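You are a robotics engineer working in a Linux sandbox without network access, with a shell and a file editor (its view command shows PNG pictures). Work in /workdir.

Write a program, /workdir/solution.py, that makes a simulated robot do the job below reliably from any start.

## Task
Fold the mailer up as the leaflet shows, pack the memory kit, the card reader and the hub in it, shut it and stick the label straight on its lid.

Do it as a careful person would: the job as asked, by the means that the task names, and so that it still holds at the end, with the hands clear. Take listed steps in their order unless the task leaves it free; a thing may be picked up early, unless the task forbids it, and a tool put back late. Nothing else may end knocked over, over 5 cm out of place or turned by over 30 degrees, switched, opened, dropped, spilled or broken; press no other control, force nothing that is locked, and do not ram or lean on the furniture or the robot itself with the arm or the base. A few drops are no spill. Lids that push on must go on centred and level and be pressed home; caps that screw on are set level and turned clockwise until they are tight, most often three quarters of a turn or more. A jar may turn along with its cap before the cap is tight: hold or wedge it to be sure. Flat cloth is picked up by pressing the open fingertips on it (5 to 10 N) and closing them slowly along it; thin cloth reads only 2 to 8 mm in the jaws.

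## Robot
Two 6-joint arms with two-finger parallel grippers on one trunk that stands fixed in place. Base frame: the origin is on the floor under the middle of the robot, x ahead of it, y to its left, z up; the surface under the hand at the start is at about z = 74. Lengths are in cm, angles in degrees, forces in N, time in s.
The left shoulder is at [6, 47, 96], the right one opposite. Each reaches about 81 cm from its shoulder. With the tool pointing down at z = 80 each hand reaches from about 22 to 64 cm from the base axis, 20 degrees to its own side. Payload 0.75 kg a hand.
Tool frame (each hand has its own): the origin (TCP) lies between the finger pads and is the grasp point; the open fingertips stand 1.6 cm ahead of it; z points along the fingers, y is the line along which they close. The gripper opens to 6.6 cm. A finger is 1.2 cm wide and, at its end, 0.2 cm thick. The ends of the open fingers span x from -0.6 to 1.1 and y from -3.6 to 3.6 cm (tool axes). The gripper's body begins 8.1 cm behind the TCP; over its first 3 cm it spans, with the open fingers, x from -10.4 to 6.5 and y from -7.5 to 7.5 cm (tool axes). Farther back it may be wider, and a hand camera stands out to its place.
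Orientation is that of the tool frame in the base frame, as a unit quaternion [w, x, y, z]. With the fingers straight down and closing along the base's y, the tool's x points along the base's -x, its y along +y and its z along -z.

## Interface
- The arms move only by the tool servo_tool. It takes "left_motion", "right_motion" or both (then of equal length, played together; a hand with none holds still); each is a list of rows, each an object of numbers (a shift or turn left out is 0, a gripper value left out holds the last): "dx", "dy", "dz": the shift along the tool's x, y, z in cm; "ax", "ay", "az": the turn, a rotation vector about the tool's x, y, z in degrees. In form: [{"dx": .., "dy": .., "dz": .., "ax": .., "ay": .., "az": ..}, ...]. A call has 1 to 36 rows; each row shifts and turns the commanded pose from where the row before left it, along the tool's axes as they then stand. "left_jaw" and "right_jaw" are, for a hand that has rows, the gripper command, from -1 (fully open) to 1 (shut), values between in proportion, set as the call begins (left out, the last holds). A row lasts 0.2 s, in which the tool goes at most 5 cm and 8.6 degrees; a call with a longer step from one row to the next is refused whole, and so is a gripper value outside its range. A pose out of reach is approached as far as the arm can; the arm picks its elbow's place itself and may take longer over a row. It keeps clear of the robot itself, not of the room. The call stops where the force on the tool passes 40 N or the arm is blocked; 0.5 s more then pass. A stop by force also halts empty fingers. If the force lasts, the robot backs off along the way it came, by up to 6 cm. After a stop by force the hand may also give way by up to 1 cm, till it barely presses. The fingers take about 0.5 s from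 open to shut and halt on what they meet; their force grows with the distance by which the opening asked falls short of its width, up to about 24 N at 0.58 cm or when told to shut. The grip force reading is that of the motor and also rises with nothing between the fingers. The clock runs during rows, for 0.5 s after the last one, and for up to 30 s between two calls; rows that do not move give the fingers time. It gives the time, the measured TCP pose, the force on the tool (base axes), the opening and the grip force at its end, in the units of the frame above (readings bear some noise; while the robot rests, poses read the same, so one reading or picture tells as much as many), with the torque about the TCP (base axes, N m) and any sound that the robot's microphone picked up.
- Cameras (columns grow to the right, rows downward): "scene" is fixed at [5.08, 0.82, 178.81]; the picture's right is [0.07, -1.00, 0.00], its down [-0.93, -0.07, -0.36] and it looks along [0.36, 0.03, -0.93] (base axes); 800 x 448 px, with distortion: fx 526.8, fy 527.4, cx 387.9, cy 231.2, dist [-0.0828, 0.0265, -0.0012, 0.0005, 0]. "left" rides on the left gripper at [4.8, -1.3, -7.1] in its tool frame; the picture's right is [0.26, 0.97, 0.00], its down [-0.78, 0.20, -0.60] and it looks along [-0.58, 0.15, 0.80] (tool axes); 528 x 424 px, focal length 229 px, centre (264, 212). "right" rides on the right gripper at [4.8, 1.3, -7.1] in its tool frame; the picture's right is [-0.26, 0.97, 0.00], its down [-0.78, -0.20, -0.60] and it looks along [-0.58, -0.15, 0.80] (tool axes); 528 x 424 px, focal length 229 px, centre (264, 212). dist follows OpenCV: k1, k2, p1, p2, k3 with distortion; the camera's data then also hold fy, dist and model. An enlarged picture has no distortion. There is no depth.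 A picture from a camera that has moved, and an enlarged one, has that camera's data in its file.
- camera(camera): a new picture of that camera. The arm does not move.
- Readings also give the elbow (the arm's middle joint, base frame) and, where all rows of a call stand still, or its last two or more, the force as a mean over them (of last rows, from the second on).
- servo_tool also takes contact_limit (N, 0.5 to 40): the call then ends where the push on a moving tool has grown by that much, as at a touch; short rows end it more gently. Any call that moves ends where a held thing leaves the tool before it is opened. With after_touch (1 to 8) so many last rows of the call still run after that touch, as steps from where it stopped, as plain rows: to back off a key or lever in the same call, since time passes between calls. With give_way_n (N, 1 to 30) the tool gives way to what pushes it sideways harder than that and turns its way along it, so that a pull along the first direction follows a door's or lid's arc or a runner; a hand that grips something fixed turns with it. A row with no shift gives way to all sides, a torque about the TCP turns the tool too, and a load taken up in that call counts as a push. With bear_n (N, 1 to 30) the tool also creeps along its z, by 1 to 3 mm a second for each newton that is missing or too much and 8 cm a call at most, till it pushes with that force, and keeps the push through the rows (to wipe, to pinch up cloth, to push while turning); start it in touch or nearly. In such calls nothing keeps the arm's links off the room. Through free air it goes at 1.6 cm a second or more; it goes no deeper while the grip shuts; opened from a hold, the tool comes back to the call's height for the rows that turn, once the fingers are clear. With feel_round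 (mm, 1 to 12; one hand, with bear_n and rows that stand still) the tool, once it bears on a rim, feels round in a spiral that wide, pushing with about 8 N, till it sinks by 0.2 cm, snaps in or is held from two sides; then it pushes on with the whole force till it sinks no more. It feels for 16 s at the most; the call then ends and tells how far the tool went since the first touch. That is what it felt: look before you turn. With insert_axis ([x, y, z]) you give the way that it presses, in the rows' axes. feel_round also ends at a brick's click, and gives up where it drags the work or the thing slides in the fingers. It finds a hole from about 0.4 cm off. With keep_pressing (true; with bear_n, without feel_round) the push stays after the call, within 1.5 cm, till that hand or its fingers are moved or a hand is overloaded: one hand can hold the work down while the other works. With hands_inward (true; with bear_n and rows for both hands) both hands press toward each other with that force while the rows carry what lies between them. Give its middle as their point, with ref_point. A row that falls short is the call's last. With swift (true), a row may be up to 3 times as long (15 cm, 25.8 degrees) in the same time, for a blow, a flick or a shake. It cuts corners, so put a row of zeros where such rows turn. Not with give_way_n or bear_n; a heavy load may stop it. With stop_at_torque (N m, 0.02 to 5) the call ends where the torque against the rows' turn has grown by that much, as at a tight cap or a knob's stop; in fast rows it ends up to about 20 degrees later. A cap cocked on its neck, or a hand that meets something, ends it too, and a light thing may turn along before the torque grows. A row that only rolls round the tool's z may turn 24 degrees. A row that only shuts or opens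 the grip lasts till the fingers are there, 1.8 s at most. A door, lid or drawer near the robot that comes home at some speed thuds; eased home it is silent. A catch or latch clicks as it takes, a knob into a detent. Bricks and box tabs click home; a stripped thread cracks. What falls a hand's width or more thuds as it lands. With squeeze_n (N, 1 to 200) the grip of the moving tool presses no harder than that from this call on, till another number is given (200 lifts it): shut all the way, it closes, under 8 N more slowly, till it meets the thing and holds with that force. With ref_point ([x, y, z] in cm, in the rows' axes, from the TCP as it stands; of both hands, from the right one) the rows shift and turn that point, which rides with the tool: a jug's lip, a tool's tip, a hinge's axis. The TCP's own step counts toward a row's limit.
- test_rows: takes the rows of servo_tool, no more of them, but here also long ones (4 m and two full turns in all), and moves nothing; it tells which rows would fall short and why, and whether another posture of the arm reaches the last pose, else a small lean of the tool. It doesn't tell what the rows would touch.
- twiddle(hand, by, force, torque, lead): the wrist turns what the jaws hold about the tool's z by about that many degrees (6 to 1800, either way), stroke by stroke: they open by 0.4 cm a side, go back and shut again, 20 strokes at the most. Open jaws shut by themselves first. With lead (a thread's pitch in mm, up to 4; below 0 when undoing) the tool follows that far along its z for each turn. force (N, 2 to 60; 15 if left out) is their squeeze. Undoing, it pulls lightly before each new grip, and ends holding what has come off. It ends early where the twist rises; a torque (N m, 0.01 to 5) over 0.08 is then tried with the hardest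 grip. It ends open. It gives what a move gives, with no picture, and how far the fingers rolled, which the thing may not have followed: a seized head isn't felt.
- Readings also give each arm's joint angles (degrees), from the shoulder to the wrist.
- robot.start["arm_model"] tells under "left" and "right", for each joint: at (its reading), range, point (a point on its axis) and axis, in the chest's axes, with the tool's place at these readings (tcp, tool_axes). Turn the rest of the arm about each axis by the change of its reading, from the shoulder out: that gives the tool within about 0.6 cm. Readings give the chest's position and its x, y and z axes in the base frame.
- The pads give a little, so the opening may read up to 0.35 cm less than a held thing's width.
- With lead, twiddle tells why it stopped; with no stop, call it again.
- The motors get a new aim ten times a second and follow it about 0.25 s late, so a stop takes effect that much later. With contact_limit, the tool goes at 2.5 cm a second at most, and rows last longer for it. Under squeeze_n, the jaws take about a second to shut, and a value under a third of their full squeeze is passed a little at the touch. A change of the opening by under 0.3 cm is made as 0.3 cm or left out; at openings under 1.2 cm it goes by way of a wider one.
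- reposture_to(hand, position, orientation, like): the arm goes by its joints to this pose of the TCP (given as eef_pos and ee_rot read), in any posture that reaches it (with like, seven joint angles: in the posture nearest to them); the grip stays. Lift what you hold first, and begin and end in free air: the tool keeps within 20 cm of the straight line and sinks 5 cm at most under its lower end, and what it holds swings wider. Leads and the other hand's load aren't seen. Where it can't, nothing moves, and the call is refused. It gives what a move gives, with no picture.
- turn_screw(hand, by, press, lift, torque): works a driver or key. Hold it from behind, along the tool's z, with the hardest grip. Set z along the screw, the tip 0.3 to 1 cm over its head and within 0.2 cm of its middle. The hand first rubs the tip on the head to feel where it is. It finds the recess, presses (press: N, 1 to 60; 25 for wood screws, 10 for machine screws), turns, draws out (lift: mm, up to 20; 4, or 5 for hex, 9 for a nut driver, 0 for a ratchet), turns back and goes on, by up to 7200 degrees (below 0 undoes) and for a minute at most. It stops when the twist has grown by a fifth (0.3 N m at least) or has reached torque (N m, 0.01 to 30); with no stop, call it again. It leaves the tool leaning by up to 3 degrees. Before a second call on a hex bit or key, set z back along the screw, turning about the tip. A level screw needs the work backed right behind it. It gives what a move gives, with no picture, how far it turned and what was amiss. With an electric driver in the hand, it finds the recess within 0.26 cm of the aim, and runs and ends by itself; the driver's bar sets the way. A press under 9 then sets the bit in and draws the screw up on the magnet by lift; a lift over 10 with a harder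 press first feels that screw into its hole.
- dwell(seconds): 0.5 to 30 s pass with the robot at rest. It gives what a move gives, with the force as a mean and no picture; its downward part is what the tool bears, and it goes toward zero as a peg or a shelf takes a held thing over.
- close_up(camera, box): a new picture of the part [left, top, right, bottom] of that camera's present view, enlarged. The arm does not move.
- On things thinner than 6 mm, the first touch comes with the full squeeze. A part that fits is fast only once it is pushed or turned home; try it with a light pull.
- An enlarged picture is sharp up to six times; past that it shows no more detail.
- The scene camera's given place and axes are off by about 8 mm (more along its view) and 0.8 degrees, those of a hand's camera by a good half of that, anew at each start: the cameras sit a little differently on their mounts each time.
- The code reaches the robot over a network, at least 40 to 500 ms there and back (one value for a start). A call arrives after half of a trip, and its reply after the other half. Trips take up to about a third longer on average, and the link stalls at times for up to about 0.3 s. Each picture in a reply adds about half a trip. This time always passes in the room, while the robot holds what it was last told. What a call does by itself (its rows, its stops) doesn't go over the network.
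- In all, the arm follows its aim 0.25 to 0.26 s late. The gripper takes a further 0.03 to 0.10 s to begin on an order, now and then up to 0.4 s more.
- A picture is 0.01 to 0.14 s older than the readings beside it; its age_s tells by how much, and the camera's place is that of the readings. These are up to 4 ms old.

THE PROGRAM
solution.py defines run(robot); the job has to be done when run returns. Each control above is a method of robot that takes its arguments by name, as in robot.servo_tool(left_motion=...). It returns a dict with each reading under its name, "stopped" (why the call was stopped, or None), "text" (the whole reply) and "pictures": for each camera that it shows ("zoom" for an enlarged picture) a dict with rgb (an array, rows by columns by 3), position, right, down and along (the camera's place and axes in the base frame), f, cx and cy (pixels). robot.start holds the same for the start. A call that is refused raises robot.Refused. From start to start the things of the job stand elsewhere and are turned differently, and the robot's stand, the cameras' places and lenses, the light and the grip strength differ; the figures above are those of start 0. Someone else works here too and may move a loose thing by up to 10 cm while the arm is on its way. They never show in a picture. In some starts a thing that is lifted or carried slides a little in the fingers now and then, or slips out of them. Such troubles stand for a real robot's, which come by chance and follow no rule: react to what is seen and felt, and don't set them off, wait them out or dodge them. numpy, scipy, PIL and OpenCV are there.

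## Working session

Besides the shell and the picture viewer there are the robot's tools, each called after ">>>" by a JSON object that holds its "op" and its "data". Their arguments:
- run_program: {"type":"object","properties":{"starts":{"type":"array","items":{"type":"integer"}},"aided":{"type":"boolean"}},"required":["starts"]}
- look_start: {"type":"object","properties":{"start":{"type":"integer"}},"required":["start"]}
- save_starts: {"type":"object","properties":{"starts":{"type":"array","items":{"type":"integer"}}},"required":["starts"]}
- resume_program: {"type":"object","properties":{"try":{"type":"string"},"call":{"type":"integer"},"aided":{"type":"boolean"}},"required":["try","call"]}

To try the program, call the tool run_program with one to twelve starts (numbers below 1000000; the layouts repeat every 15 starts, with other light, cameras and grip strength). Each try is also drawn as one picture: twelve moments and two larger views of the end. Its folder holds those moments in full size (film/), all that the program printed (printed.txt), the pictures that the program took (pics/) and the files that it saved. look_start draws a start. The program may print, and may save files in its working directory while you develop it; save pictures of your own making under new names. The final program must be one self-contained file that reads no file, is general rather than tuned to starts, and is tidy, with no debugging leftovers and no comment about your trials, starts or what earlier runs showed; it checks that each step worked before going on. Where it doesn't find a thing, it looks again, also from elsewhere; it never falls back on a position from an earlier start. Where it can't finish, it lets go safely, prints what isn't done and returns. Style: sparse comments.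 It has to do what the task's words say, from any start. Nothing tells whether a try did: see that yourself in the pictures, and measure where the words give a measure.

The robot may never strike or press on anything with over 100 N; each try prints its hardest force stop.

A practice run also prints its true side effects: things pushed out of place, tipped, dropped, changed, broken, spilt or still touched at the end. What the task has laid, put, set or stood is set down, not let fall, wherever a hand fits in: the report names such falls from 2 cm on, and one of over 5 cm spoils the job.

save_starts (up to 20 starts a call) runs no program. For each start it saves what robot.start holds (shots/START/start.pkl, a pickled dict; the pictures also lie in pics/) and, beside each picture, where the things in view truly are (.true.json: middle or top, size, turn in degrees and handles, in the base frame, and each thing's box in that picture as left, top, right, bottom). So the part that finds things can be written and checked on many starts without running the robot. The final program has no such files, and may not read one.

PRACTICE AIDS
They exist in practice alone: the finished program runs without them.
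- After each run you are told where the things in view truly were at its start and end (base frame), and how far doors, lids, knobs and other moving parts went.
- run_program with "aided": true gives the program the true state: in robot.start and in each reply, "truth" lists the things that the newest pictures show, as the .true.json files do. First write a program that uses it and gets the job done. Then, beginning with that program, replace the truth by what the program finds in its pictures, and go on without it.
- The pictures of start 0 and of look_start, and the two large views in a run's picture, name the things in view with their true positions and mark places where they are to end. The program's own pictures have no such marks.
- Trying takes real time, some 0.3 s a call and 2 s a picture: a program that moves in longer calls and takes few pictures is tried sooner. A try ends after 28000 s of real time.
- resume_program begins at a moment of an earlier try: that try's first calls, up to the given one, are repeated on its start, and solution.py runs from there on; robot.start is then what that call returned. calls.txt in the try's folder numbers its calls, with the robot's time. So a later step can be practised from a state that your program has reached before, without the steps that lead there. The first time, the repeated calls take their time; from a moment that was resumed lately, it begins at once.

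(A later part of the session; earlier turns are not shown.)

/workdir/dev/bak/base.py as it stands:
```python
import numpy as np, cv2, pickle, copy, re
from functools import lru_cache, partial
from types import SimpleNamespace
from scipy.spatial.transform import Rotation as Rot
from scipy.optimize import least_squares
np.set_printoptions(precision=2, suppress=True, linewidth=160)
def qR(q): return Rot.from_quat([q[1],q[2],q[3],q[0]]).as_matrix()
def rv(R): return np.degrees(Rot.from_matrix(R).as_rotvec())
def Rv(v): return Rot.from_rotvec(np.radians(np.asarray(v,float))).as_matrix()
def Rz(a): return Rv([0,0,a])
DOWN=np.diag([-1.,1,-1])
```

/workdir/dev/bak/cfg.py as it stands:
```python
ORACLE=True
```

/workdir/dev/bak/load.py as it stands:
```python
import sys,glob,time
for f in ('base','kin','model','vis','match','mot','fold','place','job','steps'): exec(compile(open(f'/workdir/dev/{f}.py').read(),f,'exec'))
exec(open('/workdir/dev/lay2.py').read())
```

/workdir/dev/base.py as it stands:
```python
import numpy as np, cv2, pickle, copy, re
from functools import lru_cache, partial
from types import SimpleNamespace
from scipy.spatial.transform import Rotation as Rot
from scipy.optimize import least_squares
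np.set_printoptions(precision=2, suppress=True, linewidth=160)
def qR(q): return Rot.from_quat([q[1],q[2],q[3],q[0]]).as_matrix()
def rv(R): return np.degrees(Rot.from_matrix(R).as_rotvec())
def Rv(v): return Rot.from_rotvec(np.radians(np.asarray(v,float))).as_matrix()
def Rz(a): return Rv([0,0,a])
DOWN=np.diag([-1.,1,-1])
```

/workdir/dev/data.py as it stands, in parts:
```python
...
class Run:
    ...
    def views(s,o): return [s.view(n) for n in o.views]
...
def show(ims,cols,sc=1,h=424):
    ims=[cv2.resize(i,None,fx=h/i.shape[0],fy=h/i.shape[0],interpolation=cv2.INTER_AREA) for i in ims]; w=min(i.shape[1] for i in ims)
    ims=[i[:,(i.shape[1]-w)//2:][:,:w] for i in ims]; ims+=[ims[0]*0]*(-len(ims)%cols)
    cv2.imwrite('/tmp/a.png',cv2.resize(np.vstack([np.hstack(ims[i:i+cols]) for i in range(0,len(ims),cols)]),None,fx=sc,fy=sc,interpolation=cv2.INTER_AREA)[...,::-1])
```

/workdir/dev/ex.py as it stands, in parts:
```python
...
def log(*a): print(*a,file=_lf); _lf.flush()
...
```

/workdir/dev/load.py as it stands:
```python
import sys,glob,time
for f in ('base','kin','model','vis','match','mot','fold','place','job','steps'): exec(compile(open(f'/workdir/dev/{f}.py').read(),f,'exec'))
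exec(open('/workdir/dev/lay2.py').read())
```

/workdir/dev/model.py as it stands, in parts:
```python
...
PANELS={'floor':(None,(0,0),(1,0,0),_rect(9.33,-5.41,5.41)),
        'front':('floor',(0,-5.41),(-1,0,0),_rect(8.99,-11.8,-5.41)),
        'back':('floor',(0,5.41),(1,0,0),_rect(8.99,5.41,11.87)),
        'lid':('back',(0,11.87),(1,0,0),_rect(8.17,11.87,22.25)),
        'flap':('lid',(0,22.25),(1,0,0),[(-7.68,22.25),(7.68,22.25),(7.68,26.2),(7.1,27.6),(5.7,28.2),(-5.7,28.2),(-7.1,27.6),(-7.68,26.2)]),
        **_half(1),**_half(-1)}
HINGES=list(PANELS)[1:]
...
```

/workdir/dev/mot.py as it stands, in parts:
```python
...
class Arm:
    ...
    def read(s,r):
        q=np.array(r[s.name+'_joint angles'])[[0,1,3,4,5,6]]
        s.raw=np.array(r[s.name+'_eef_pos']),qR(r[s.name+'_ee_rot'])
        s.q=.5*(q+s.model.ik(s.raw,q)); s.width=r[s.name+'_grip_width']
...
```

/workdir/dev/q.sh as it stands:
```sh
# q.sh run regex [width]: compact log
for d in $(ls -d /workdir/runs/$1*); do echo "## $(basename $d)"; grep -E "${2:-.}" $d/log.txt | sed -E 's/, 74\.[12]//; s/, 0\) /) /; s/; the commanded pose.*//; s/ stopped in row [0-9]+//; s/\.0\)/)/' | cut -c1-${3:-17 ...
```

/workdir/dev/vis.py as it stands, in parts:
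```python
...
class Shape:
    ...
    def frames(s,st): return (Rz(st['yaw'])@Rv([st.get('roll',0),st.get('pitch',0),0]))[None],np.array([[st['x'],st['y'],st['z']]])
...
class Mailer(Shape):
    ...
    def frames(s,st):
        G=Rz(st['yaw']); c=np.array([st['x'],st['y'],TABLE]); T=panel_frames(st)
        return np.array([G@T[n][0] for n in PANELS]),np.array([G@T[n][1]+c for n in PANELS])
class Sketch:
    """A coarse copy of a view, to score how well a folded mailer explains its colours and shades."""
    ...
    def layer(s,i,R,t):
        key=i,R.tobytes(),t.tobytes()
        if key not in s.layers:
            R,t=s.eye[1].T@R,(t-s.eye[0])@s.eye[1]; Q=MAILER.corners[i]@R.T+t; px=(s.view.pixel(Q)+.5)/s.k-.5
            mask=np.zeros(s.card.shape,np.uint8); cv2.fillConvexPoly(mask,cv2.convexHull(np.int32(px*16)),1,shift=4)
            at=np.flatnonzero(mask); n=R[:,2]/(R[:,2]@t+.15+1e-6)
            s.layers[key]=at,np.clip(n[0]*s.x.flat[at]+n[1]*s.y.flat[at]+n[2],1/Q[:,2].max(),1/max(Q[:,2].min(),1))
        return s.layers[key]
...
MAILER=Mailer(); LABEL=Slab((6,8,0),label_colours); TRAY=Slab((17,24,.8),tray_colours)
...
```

```bash
cd /workdir/dev && for k in 18 19 21 23; do sh q.sh 068_start$k 'side_wall|roll_side|seat|wing|STUCK' 150 | grep -v "^==" | head -${N:-14}; done
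```

```text
## 068_start18
  side_wall t476 (36.7, 1.4, -90) d(0.1 0.2 0.7) innerL=18
  side_wall t496 (36.7, 1.4, -90) d(0.2 0.2 0.7) outerL=(35) topL=1(-3) innerL=20
  !! 343 roll_side (left hand): the held thing left the tool
  !! 345 roll_side (left hand): the held thing left the tool
  !! 346 roll_side (left hand): the held thing left the tool
   grip roll_side 0.86 [0.3 0.1 0.5]
   seat left other width 1.56 lag [ 0.37  0.22 -0.13]
  roll_side t583 (37.1, 1.7, -91) d(0.1 0.2 0.3) front=84 back=(91) innerR=0(21) earFR=73 earBR=72(87) outerL=52 topL=38 innerL=72 earFL=95 earBL=89
   grip roll_side 0.86 [ 0.3 -0.2 -0.1]
   seat left other width 1.56 lag [ 0.26 -0.24 -0.68]
  roll_side t655 (37.6, 3.0, -94) d(0.1 0.3 0.3) front=83 back=(90) innerR=0(4) earFR=66(69) outerL=52 topL=38 innerL=72 earFL=95 earBL=89
  !! 437 roll_side (left hand): the held thing left the tool
   grip roll_side 2.61 [1.8 1.5 3.7]
## 068_start19
  side_wall t572 (32.7, 6.8, -90) d(0.0 0.0 -0.1) front=84 earFR=5(91) innerL=19
  side_wall t594 (32.7, 6.8, -90) d(0.0 -0.0 -0.2) earFR=5(91) outerL=(33) topL=1(-3) innerL=21(24)
  !! 374 roll_side (left hand): the held thing left the tool
   grip roll_side 0.86 [0.1 0.2 0.1]
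   seat left other width 1.55 lag [ 0.39  0.   -0.36]
  roll_side t684 (34.5, 5.1, -92) d(-0.1 0.0 0.2) front=84 back=(90) earFR=4(91) earBR=83(88) outerL=48 topL=41(52) innerL=70(58) earFL=86(90) earBL=8
  !! 418 roll_side (left hand): the force on the tool passed its limit at 40 N 
   grip roll_side 2.56 [2.1 1.5 3.5]
  roll_side t751 (34.8, 1.0, -90) d(-0.0 0.1 -0.3) front=84 back=(92) earFR=4 earBR=93 outerL=51 topL=5(52) innerL=79(33) earFL=92 earBL=89
   grip roll_side 0.84 [ 0.4 -0.2  0. ]
   seat left other width 1.55 lag [-0.68 -0.64  0.34]
  roll_side t917 (31.5, 7.5, -92) d(-0.1 -0.1 0.6) front=(84) back=(92) earBR=86(91) outerL=52 topL=27(52) innerL=80(55) earFL=92 earBL=89
  !! 570 roll_side (left hand): the force on the tool passed its limit at 40 N 
## 068_start21
  side_wall t546 (36.8, 2.2, -90) d(0.1 0.6 0.6) earFR=96(84) innerL=13
  side_wall t569 (36.8, 2.2, -90) d(0.0 0.6 0.6) earFR=96(84) outerL=(34) topL=1(-4) innerL=16(19)
  !! 334 roll_side (left hand): the held thing left the tool
   grip roll_side 0.89 [0.4 0.  0.6]
   seat left other width 1.55 lag [ 0.35  0.33 -0.04]
  !! 350 seat heard: click, click
  roll_side t669 (37.1, 2.6, -91) d(0.0 0.6 1.2) front=88 back=(88) earFR=76(80) earBR=75(86) outerL=90 topL=94(89) innerL=86(92) earFL=90 earBL=90
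  side_wall t746 (31.0, 13.5, -87) d(-0.1 0.6 1.1) back=88 innerR=(17) earFR=96(79) earBR=95(85)
  side_wall t771 (31.0, 13.5, -87) d(-0.1 0.6 1.1) outerR=(34) topR=1(-3) innerR=19(23) earFR=96(79)
   seat left other width 6.59 lag [-0.25 -0.2  -0.07]
   grip roll_side 0.89 [-0.4 -0.2  0.2]
  !! 447 roll_side heard: click, click
   seat right other width 5.00 lag [ 0.33 -0.13 -0.11]
## 068_start23
  side_wall t508 (36.6, 3.9, -90) d(0.1 0.1 0.2) front=78(75) back=72 innerL=15 earFL=97(88)
  side_wall t531 (36.6, 3.9, -90) d(0.1 0.1 0.2) outerL=(32) topL=1 innerL=17 earFL=97(88)
  !! 326 roll_side (left hand): the held thing left the tool
   grip roll_side 0.91 [ 0.5 -0.1  0.5]
   seat left other width 1.60 lag [ 0.46  0.31 -0.28]
  roll_side t626 (36.9, 4.5, -91) d(0.1 -0.0 -0.0) front=78 back=(90) earFR=74(78) earBR=72(88) outerL=52 topL=42(46) innerL=66(63) earFL=97(90) earBL
  !! 372 roll_side (left hand): the held thing left the tool
   grip roll_side 0.86 [ 0.2 -0.   0.6]
   seat left other width 1.58 lag [ 0.24 -0.28 -0.45]
  !! 390 seat heard: click, click
  roll_side t708 (36.8, 5.0, -91) d(0.1 0.0 -0.2) front=75 back=(90) earBR=73(86) outerL=90 topL=81(93) innerL=99 earFL=133(86) earBL=90
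  side_wall t757 (36.8, 5.1, -91) d(0.2 0.0 -0.4) back=89 innerR=(19) earFR=94(81) earBR=92(87) topL=81(93) earFL=133(86)
  side_wall t782 (36.8, 5.1, -91) d(0.2 0.0 -0.4) outerR=(33) topR=1(-3) innerR=21(25) earFR=94(81) topL=81(93) earFL=133(86)
```

```bash
cd /workdir/dev && cat > v4.py <<'E'
exec(open('/workdir/dev/data.py').read())
ims=[]; cols=int(sys.argv[1])
for spec in sys.argv[2:]:
    name,i,*k=spec.split(':'); r=Run(name)
    o=r.obs[int(i)] if i.lstrip('-').isdigit() else [o for o in r.obs if o.why==i.split('#')[0]][int(i.split('#')[1])]
    V=r.views(o); ims+=[V[int(j)].pic['rgb'] for j in (k[0].split(',') if k else range(len(V)))]
show(ims,cols,.8)
E
python v4.py 4 068_start20:1 '068_start20:fold_wing#0:1' '068_start15:fold_ear#0' '068_start17:fold_ear#0' '068_start18:roll_side#0:0,2' '068_start20:front_wall#-2'
```

```text
(no output)
```

View /tmp/a.png

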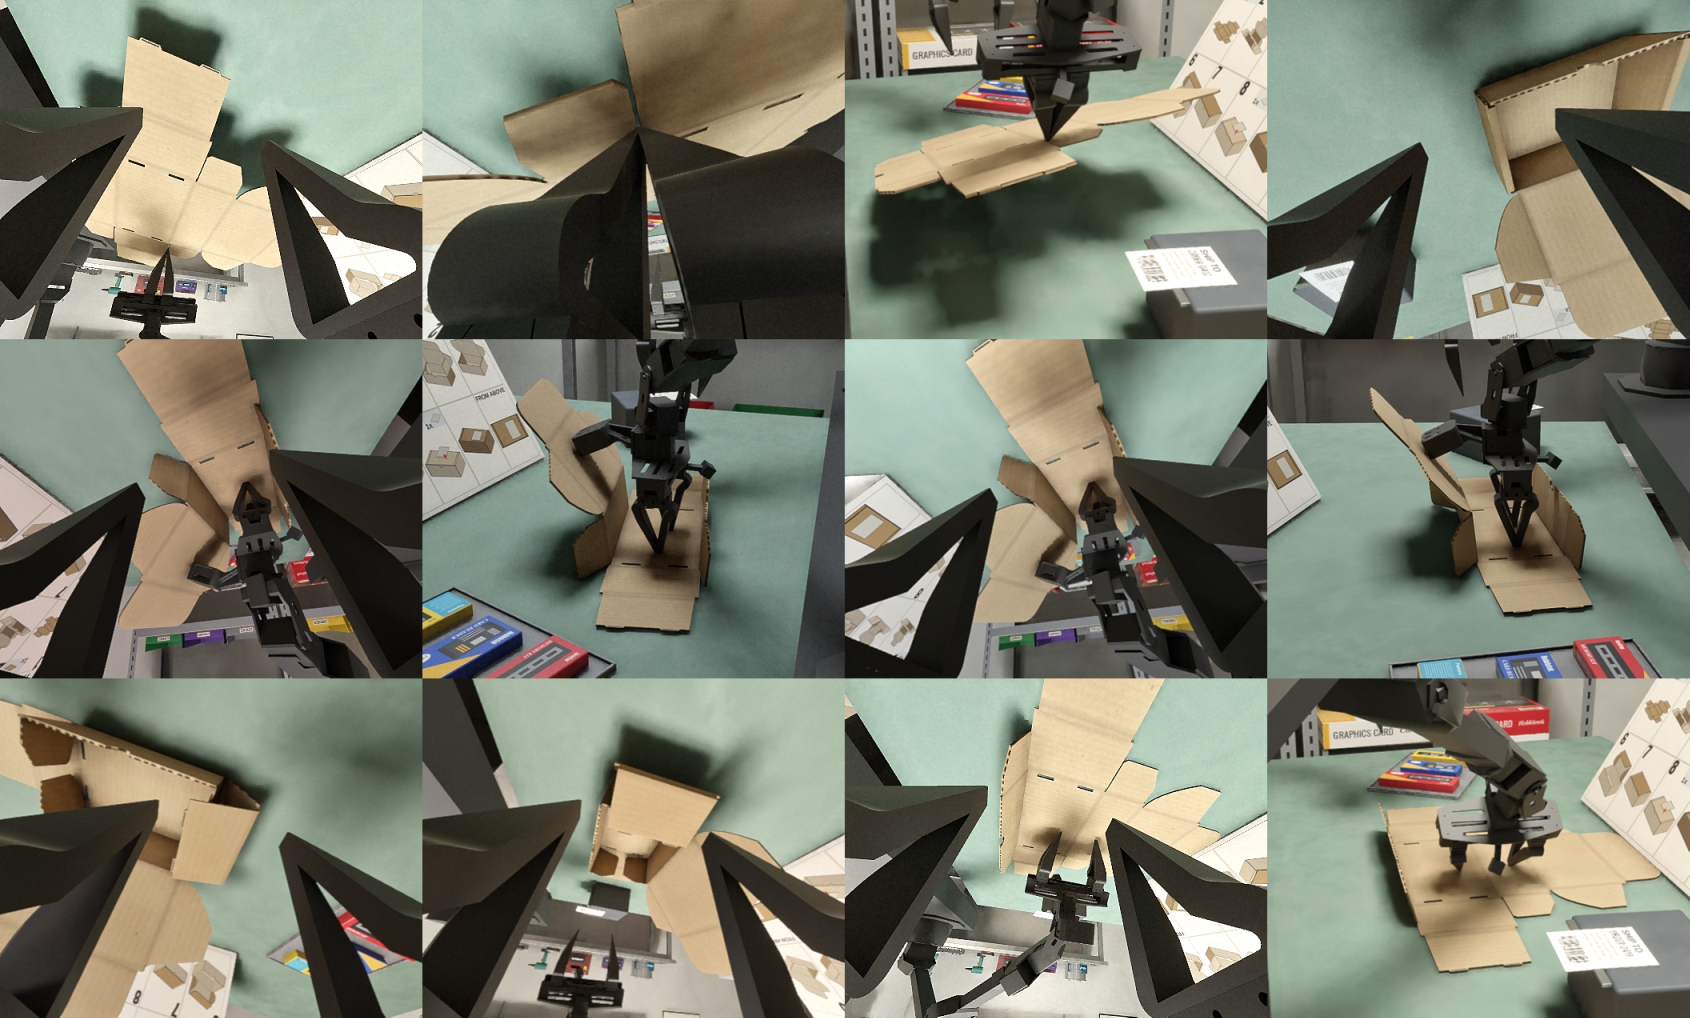

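```bash
cd /workdir/dev && cat > v5.py <<'E'
exec(open('/workdir/dev/data.py').read())
rows=[]
for name in ('068_start15','068_start16','068_start17','068_start18','068_start19','068_start21','068_start23','067_start7'):
    r=Run(name)
    for i,o in enumerate(r.obs[:-1]):
        if i%2 or not o.true: continue
        st=dict(r.obs[i+1].st); T=o.true
        if abs(st['x']-T['x'])>.8 or abs(st['y']-T['y'])>.8: continue
        st.update({k:T[k] for k in HINGES if k in o.seen})
        for v in r.views(o):
            k=Sketch(v); frames=MAILER.frames(st); near=np.zeros(k.card.size,np.float32); part=np.zeros(k.card.size,int)
            for j,(R,t) in enumerate(zip(*frames)):
                at,z=k.layer(j,R,t); f=z>near[at]; near[at[f]]=z[f]; part[at[f]]=j+1
            card=k.card.ravel()>.9; sh=k.shade.ravel()
            if card.sum()<100: continue
            top=np.percentile(sh[card],90); lev=np.log(v.level)
            for j,n in enumerate(PANELS):
                m=(part==j+1)&card
                if m.sum()>40 and (n in o.seen or n=='floor'):
                    R,t=frames[0][j],frames[1][j]; nz=R[2,2]*np.sign((k.eye[0]-t)@R[:,2]); rows.append((nz,np.median(sh[m])-top,np.median(sh[m])-lev,v.cam=='scene',n[:3]=='ear',int(name.split('start')[1])))
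A=np.array(rows,float)
for lo,hi in((-1,-.4),(-.4,-.15),(-.15,.15),(.15,.4),(.4,.7),(.7,.9),(.9,1.01)):
    for e in(0,1):
        m=(A[:,0]>lo)&(A[:,0]<=hi)&(A[:,4]==e)
        if m.sum(): print(lo,hi,'ear' if e else '   ',m.sum(),np.percentile(A[m,1],[5,50,85,97]),np.percentile(A[m,2],[5,50,85,97]))
E
python v5.py
```

```text
-1 -0.4     25 [-1.26 -1.16 -0.88 -0.6 ] [-1.3  -1.14 -0.86 -0.54]
-0.4 -0.15     16 [-1.09 -0.76 -0.54 -0.31] [-1.09 -0.76 -0.5  -0.28]
-0.4 -0.15 ear 4 [-1.3  -0.69 -0.58 -0.53] [-1.33 -0.62 -0.51 -0.45]
-0.15 0.15     146 [-1.2  -0.76 -0.4  -0.23] [-1.23 -0.76 -0.47 -0.37]
-0.15 0.15 ear 287 [-1.37 -0.84 -0.47 -0.4 ] [-1.32 -0.83 -0.48 -0.38]
0.15 0.4     54 [-1.47 -0.83 -0.39 -0.25] [-1.4  -0.8  -0.41 -0.18]
0.15 0.4 ear 4 [-0.61 -0.47 -0.32 -0.3 ] [-0.53 -0.4  -0.29 -0.29]
0.4 0.7     208 [-0.49 -0.06 -0.02 -0.01] [-0.46 -0.08 -0.02  0.04]
0.4 0.7 ear 1 [-0.74 -0.74 -0.74 -0.74] [-0.77 -0.77 -0.77 -0.77]
0.7 0.9     59 [-0.19 -0.05 -0.01 -0.  ] [-0.2  -0.02  0.02  0.07]
0.9 1.01     631 [-0.48 -0.06 -0.01  0.04] [-0.44 -0.04  0.03  0.07]
0.9 1.01 ear 54 [-0.12 -0.03  0.01  0.02] [-0.05  0.03  0.06  0.08]
```

```bash
cd /workdir/dev; ls; wc -l *.py; cat mk.sh; cat cfg.py; cat q.sh
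```

```text
bak
base.py
cfg.py
data.py
dbg.py
dry.py
e1.py
e10.py
e11.py
e12.py
e13.py
e14.py
e15.py
e16.py
e17.py
e18.py
e19.py
e2.py
e20.py
e21.py
e22.py
e23.py
e3.py
e4.py
e5.py
e6.py
e7.py
e8.py
e9.py
ex.py
ex_066.py
fold.py
job.py
job_042.py
job_066.py
kin.py
l.sh
last.sh
lay.py
lay2.py
lf.sh
load.py
ls.sh
match.py
mk.sh
model.py
model_066.py
mont.py
mot.py
mot_066.py
place.py
plan.py
q.sh
rect.py
steps.py
tplan.py
tvis.py
v1.py
v2.py
v3.py
v4.py
v5.py
vis.py
vis_066.py
    11 base.py
     1 cfg.py
    36 data.py
    12 dbg.py
    42 dry.py
    31 e1.py
    18 e10.py
    11 e11.py
     3 e12.py
     7 e13.py
     8 e14.py
     8 e15.py
     9 e16.py
     7 e17.py
     7 e18.py
     3 e19.py
    19 e2.py
     3 e20.py
     9 e21.py
     5 e22.py
    13 e23.py
    13 e3.py
    14 e4.py
    18 e5.py
    24 e6.py
     2 e7.py
    26 e8.py
    26 e9.py
   114 ex.py
    61 ex_066.py
   227 fold.py
   207 job.py
   176 job_042.py
   237 job_066.py
    37 kin.py
    24 lay.py
     8 lay2.py
     3 load.py
    29 match.py
    43 model.py
    49 model_066.py
    13 mont.py
   110 mot.py
   112 mot_066.py
    45 place.py
    24 plan.py
    10 rect.py
    24 steps.py
    16 tplan.py
    14 tvis.py
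     8 v1.py
    17 v2.py
     7 v3.py
     7 v4.py
    25 v5.py
   197 vis.py
   130 vis_066.py
  2360 total
cd /workdir/dev; cat base.py kin.py model.py vis.py match.py mot.py fold.py place.py job.py steps.py ex.py $@ > ../solution.py
ORACLE=False
# q.sh run regex [width]: compact log
for d in $(ls -d /workdir/runs/$1*); do echo "## $(basename $d)"; grep -E "${2:-.}" $d/log.txt | sed -E 's/, 74\.[12]//; s/, 0\) /) /; s/; the commanded pose.*//; s/ stopped in row [0-9]+//; s/\.0\)/)/' | cut -c1-${3:-170}; done
```

```bash
cd /workdir/dev; cat base.py kin.py model.py
```

```text
import numpy as np, cv2, pickle, copy, re
from functools import lru_cache, partial
from types import SimpleNamespace
from scipy.spatial.transform import Rotation as Rot
from scipy.optimize import least_squares
np.set_printoptions(precision=2, suppress=True, linewidth=160)
def qR(q): return Rot.from_quat([q[1],q[2],q[3],q[0]]).as_matrix()
def rv(R): return np.degrees(Rot.from_matrix(R).as_rotvec())
def Rv(v): return Rot.from_rotvec(np.radians(np.asarray(v,float))).as_matrix()
def Rz(a): return Rv([0,0,a])
DOWN=np.diag([-1.,1,-1])
class Chain:
    """Forward and inverse kinematics of one arm, joint angles in degrees."""
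    def __init__(s, model, chest):
        keep=[0,1,3,4,5,6]
        s.at=np.array(model['at'])[keep]; s.range=np.array(model['range'])[keep]
        s.point=np.array(model['point'])[keep]+chest
        s.axis=np.array(model['axis'])[keep]; s.axis/=np.linalg.norm(s.axis,axis=1)[:,None]
        s.tcp=np.array(model['tcp'])+chest
        u,_,vt=np.linalg.svd(np.array(model['tool_axes']).T); s.R=u@vt
    def frames(s,q):
        R=np.eye(3); t=np.zeros(3); pts=[]; axs=[]
        for a,p,d in zip(s.axis,s.point,np.radians(q-s.at)):
            pts.append(R@p+t); axs.append(R@a)
            S=cv2.Rodrigues(a*d)[0]; t=t+R@(p-S@p); R=R@S
        return R@s.tcp+t,R@s.R,np.array(pts),np.array(axs)
    def fk(s,q): return s.frames(q)[:2]
    def spare(s,tcp,along):
        """How far, in cm, tool points with the directions of their fingers are from full reach and from a straight wrist."""
        _,_,P,_=s.frames(np.array([0,s.range[1,1]-2,90,0,0,0])); shoulder,elbow,wrist=P[[1,2,4]]
        upper,fore=np.linalg.norm(elbow-shoulder),np.linalg.norm(wrist-elbow)
        W=tcp-along*np.linalg.norm(s.tcp-s.point[4])-shoulder; rise=W[...,2]-(elbow-shoulder)[2]
        bent=np.hypot(*(elbow-shoulder)[:2])+np.sqrt(np.maximum(fore**2-rise**2,0))
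        far=np.where(rise<fore*(elbow-shoulder)[2]/upper,bent,99)
        out,d=np.hypot(W[...,0],W[...,1]),np.linalg.norm(W,axis=-1)
        slope=np.arctan2(W[...,2],out)-np.arccos(np.clip((fore**2+d**2-upper**2)/(2*fore*d),-1,1))
        bend=np.degrees(np.arccos(np.cos(slope)*(W*along)[...,:2].sum(-1)/out+np.sin(slope)*along[...,2]))
        return np.minimum(np.minimum(far,np.sqrt(np.maximum((upper+fore-1.5)**2-W[...,2]**2,0)))-out,(bend-6)/4)
    def ik(s,pose,q):
        q=np.array(q,float)
        for _ in range(30):
            p,R,pts,axs=s.frames(q)
            e=np.r_[pose[0]-p,rv(pose[1]@R.T)]
            if np.abs(e).max()<1e-3: break
            J=np.vstack([np.cross(axs,p-pts).T*np.pi/180,axs.T])
            d=np.linalg.solve(J.T@J+1e-5*np.eye(6),J.T@e)
            q=np.clip(q+d*min(1,20/np.abs(d).max()),s.range[:,0]+2,s.range[:,1]-2)
        return q
def _half(side):
    m=lambda P:[(side*u,v) for u,v in P]; n='R' if side>0 else 'L'; ax=(0,-side,0)
    ear=[(8.99,5.75),(13.4,5.75),(13.87,6.2),(13.87,10.15),(11.3,11.55),(8.99,11.55)]
    return {'outer'+n:('floor',(side*9.33,0),ax,m([(9.33,-5.52),(15.84,-5.52),(15.84,5.52),(9.33,5.52)])),
            'top'+n:('outer'+n,(side*15.84,0),ax,m([(15.84,-5.2),(16.5,-5.1),(16.5,5.1),(15.84,5.2)])),
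            'inner'+n:('top'+n,(side*16.5,0),ax,m([(16.5,-5.1),(22.7,-4.82),(22.7,4.82),(16.5,5.1)])),
            'earF'+n:('front',(side*8.99,0),ax,m([(u,-v) for u,v in ear])),
            'earB'+n:('back',(side*8.99,0),ax,m(ear)),
            'wing'+n:('lid',(side*8.14,0),ax,m([(8.14,12.1),(9.3,12.4),(10.4,12.9),(11.4,13.65),(12.3,14.6),(13.72,16.7),(13.72,19.75),(8.14,21.7)]))}
def _rect(u,v0,v1): return [(-u,v0),(u,v0),(u,v1),(-u,v1)]
PANELS={'floor':(None,(0,0),(1,0,0),_rect(9.33,-5.41,5.41)),
        'front':('floor',(0,-5.41),(-1,0,0),_rect(8.99,-11.8,-5.41)),
        'back':('floor',(0,5.41),(1,0,0),_rect(8.99,5.41,11.87)),
        'lid':('back',(0,11.87),(1,0,0),_rect(8.17,11.87,22.25)),
        'flap':('lid',(0,22.25),(1,0,0),[(-7.68,22.25),(7.68,22.25),(7.68,26.2),(7.1,27.6),(5.7,28.2),(-5.7,28.2),(-7.1,27.6),(-7.68,26.2)]),
        **_half(1),**_half(-1)}
HINGES=list(PANELS)[1:]
def panel_frames(ang):
    T={None:(np.eye(3),np.zeros(3))}
    for n,(par,h,ax,_) in PANELS.items():
        R,t=T[par]; S=cv2.Rodrigues(np.array(ax,float)*np.radians(ang.get(n,0)))[0]; h=np.array([*h,.15])
        T[n]=R@S,t+R@(h-S@h)
    return T
def on_panel(ang,n,u,v,w=.15):
    R,t=panel_frames(ang)[n]; return R@[u,v,w]+t
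def _hull(a,b,step=2.):
    n=lambda d:np.linspace(0,1,int(d/step)+2)
    out=[]
    for t in n(abs(a[4]-b[4])):
        x0,x1,y0,y1,z=np.array(a)*(1-t)+np.array(b)*t
        out+=[(x0+(x1-x0)*i,y0+(y1-y0)*j,z) for i in n(x1-x0) for j in n(y1-y0) if t in(0,1) or i in(0,1) or j in (0,1)]
    return np.array(out)
@lru_cache(None)
def _hand(h,width):
    o=width/2; cy=-1.4 if h=='left' else 1.4
    finger=_hull((-.6,.6,o,o+.2,1.6),(-2.5,2.5,o+.3,o+2.7,-4.7))
    return np.vstack([finger,finger*[1,-1,1],_hull((-2.2,2.2,-7.5,7.5,-8.1),(-3,3,-7.5,7.5,-11)),
                      _hull((4.2,6.5,cy-1.2,cy+1.2,-6.6),(3,6.5,cy-1.2,cy+1.2,-9.2)),_hull((-9,-6,-2.2,2.2,-9.5),(-10.5,-2,-2.2,2.2,-14))])
def hand_parts(h,width): return _hand(h,round(width))
def ori(az,tu=0,tv=0):
    # fingers down, hand camera toward azimuth az, top leaning to +u by tu and to +v by tv
    return Rv([-tv,0,0])@Rv([0,tu,0])@Rz(az+180)@DOWN
def cs(a): return np.cos(np.radians(a)),np.sin(np.radians(a))
```

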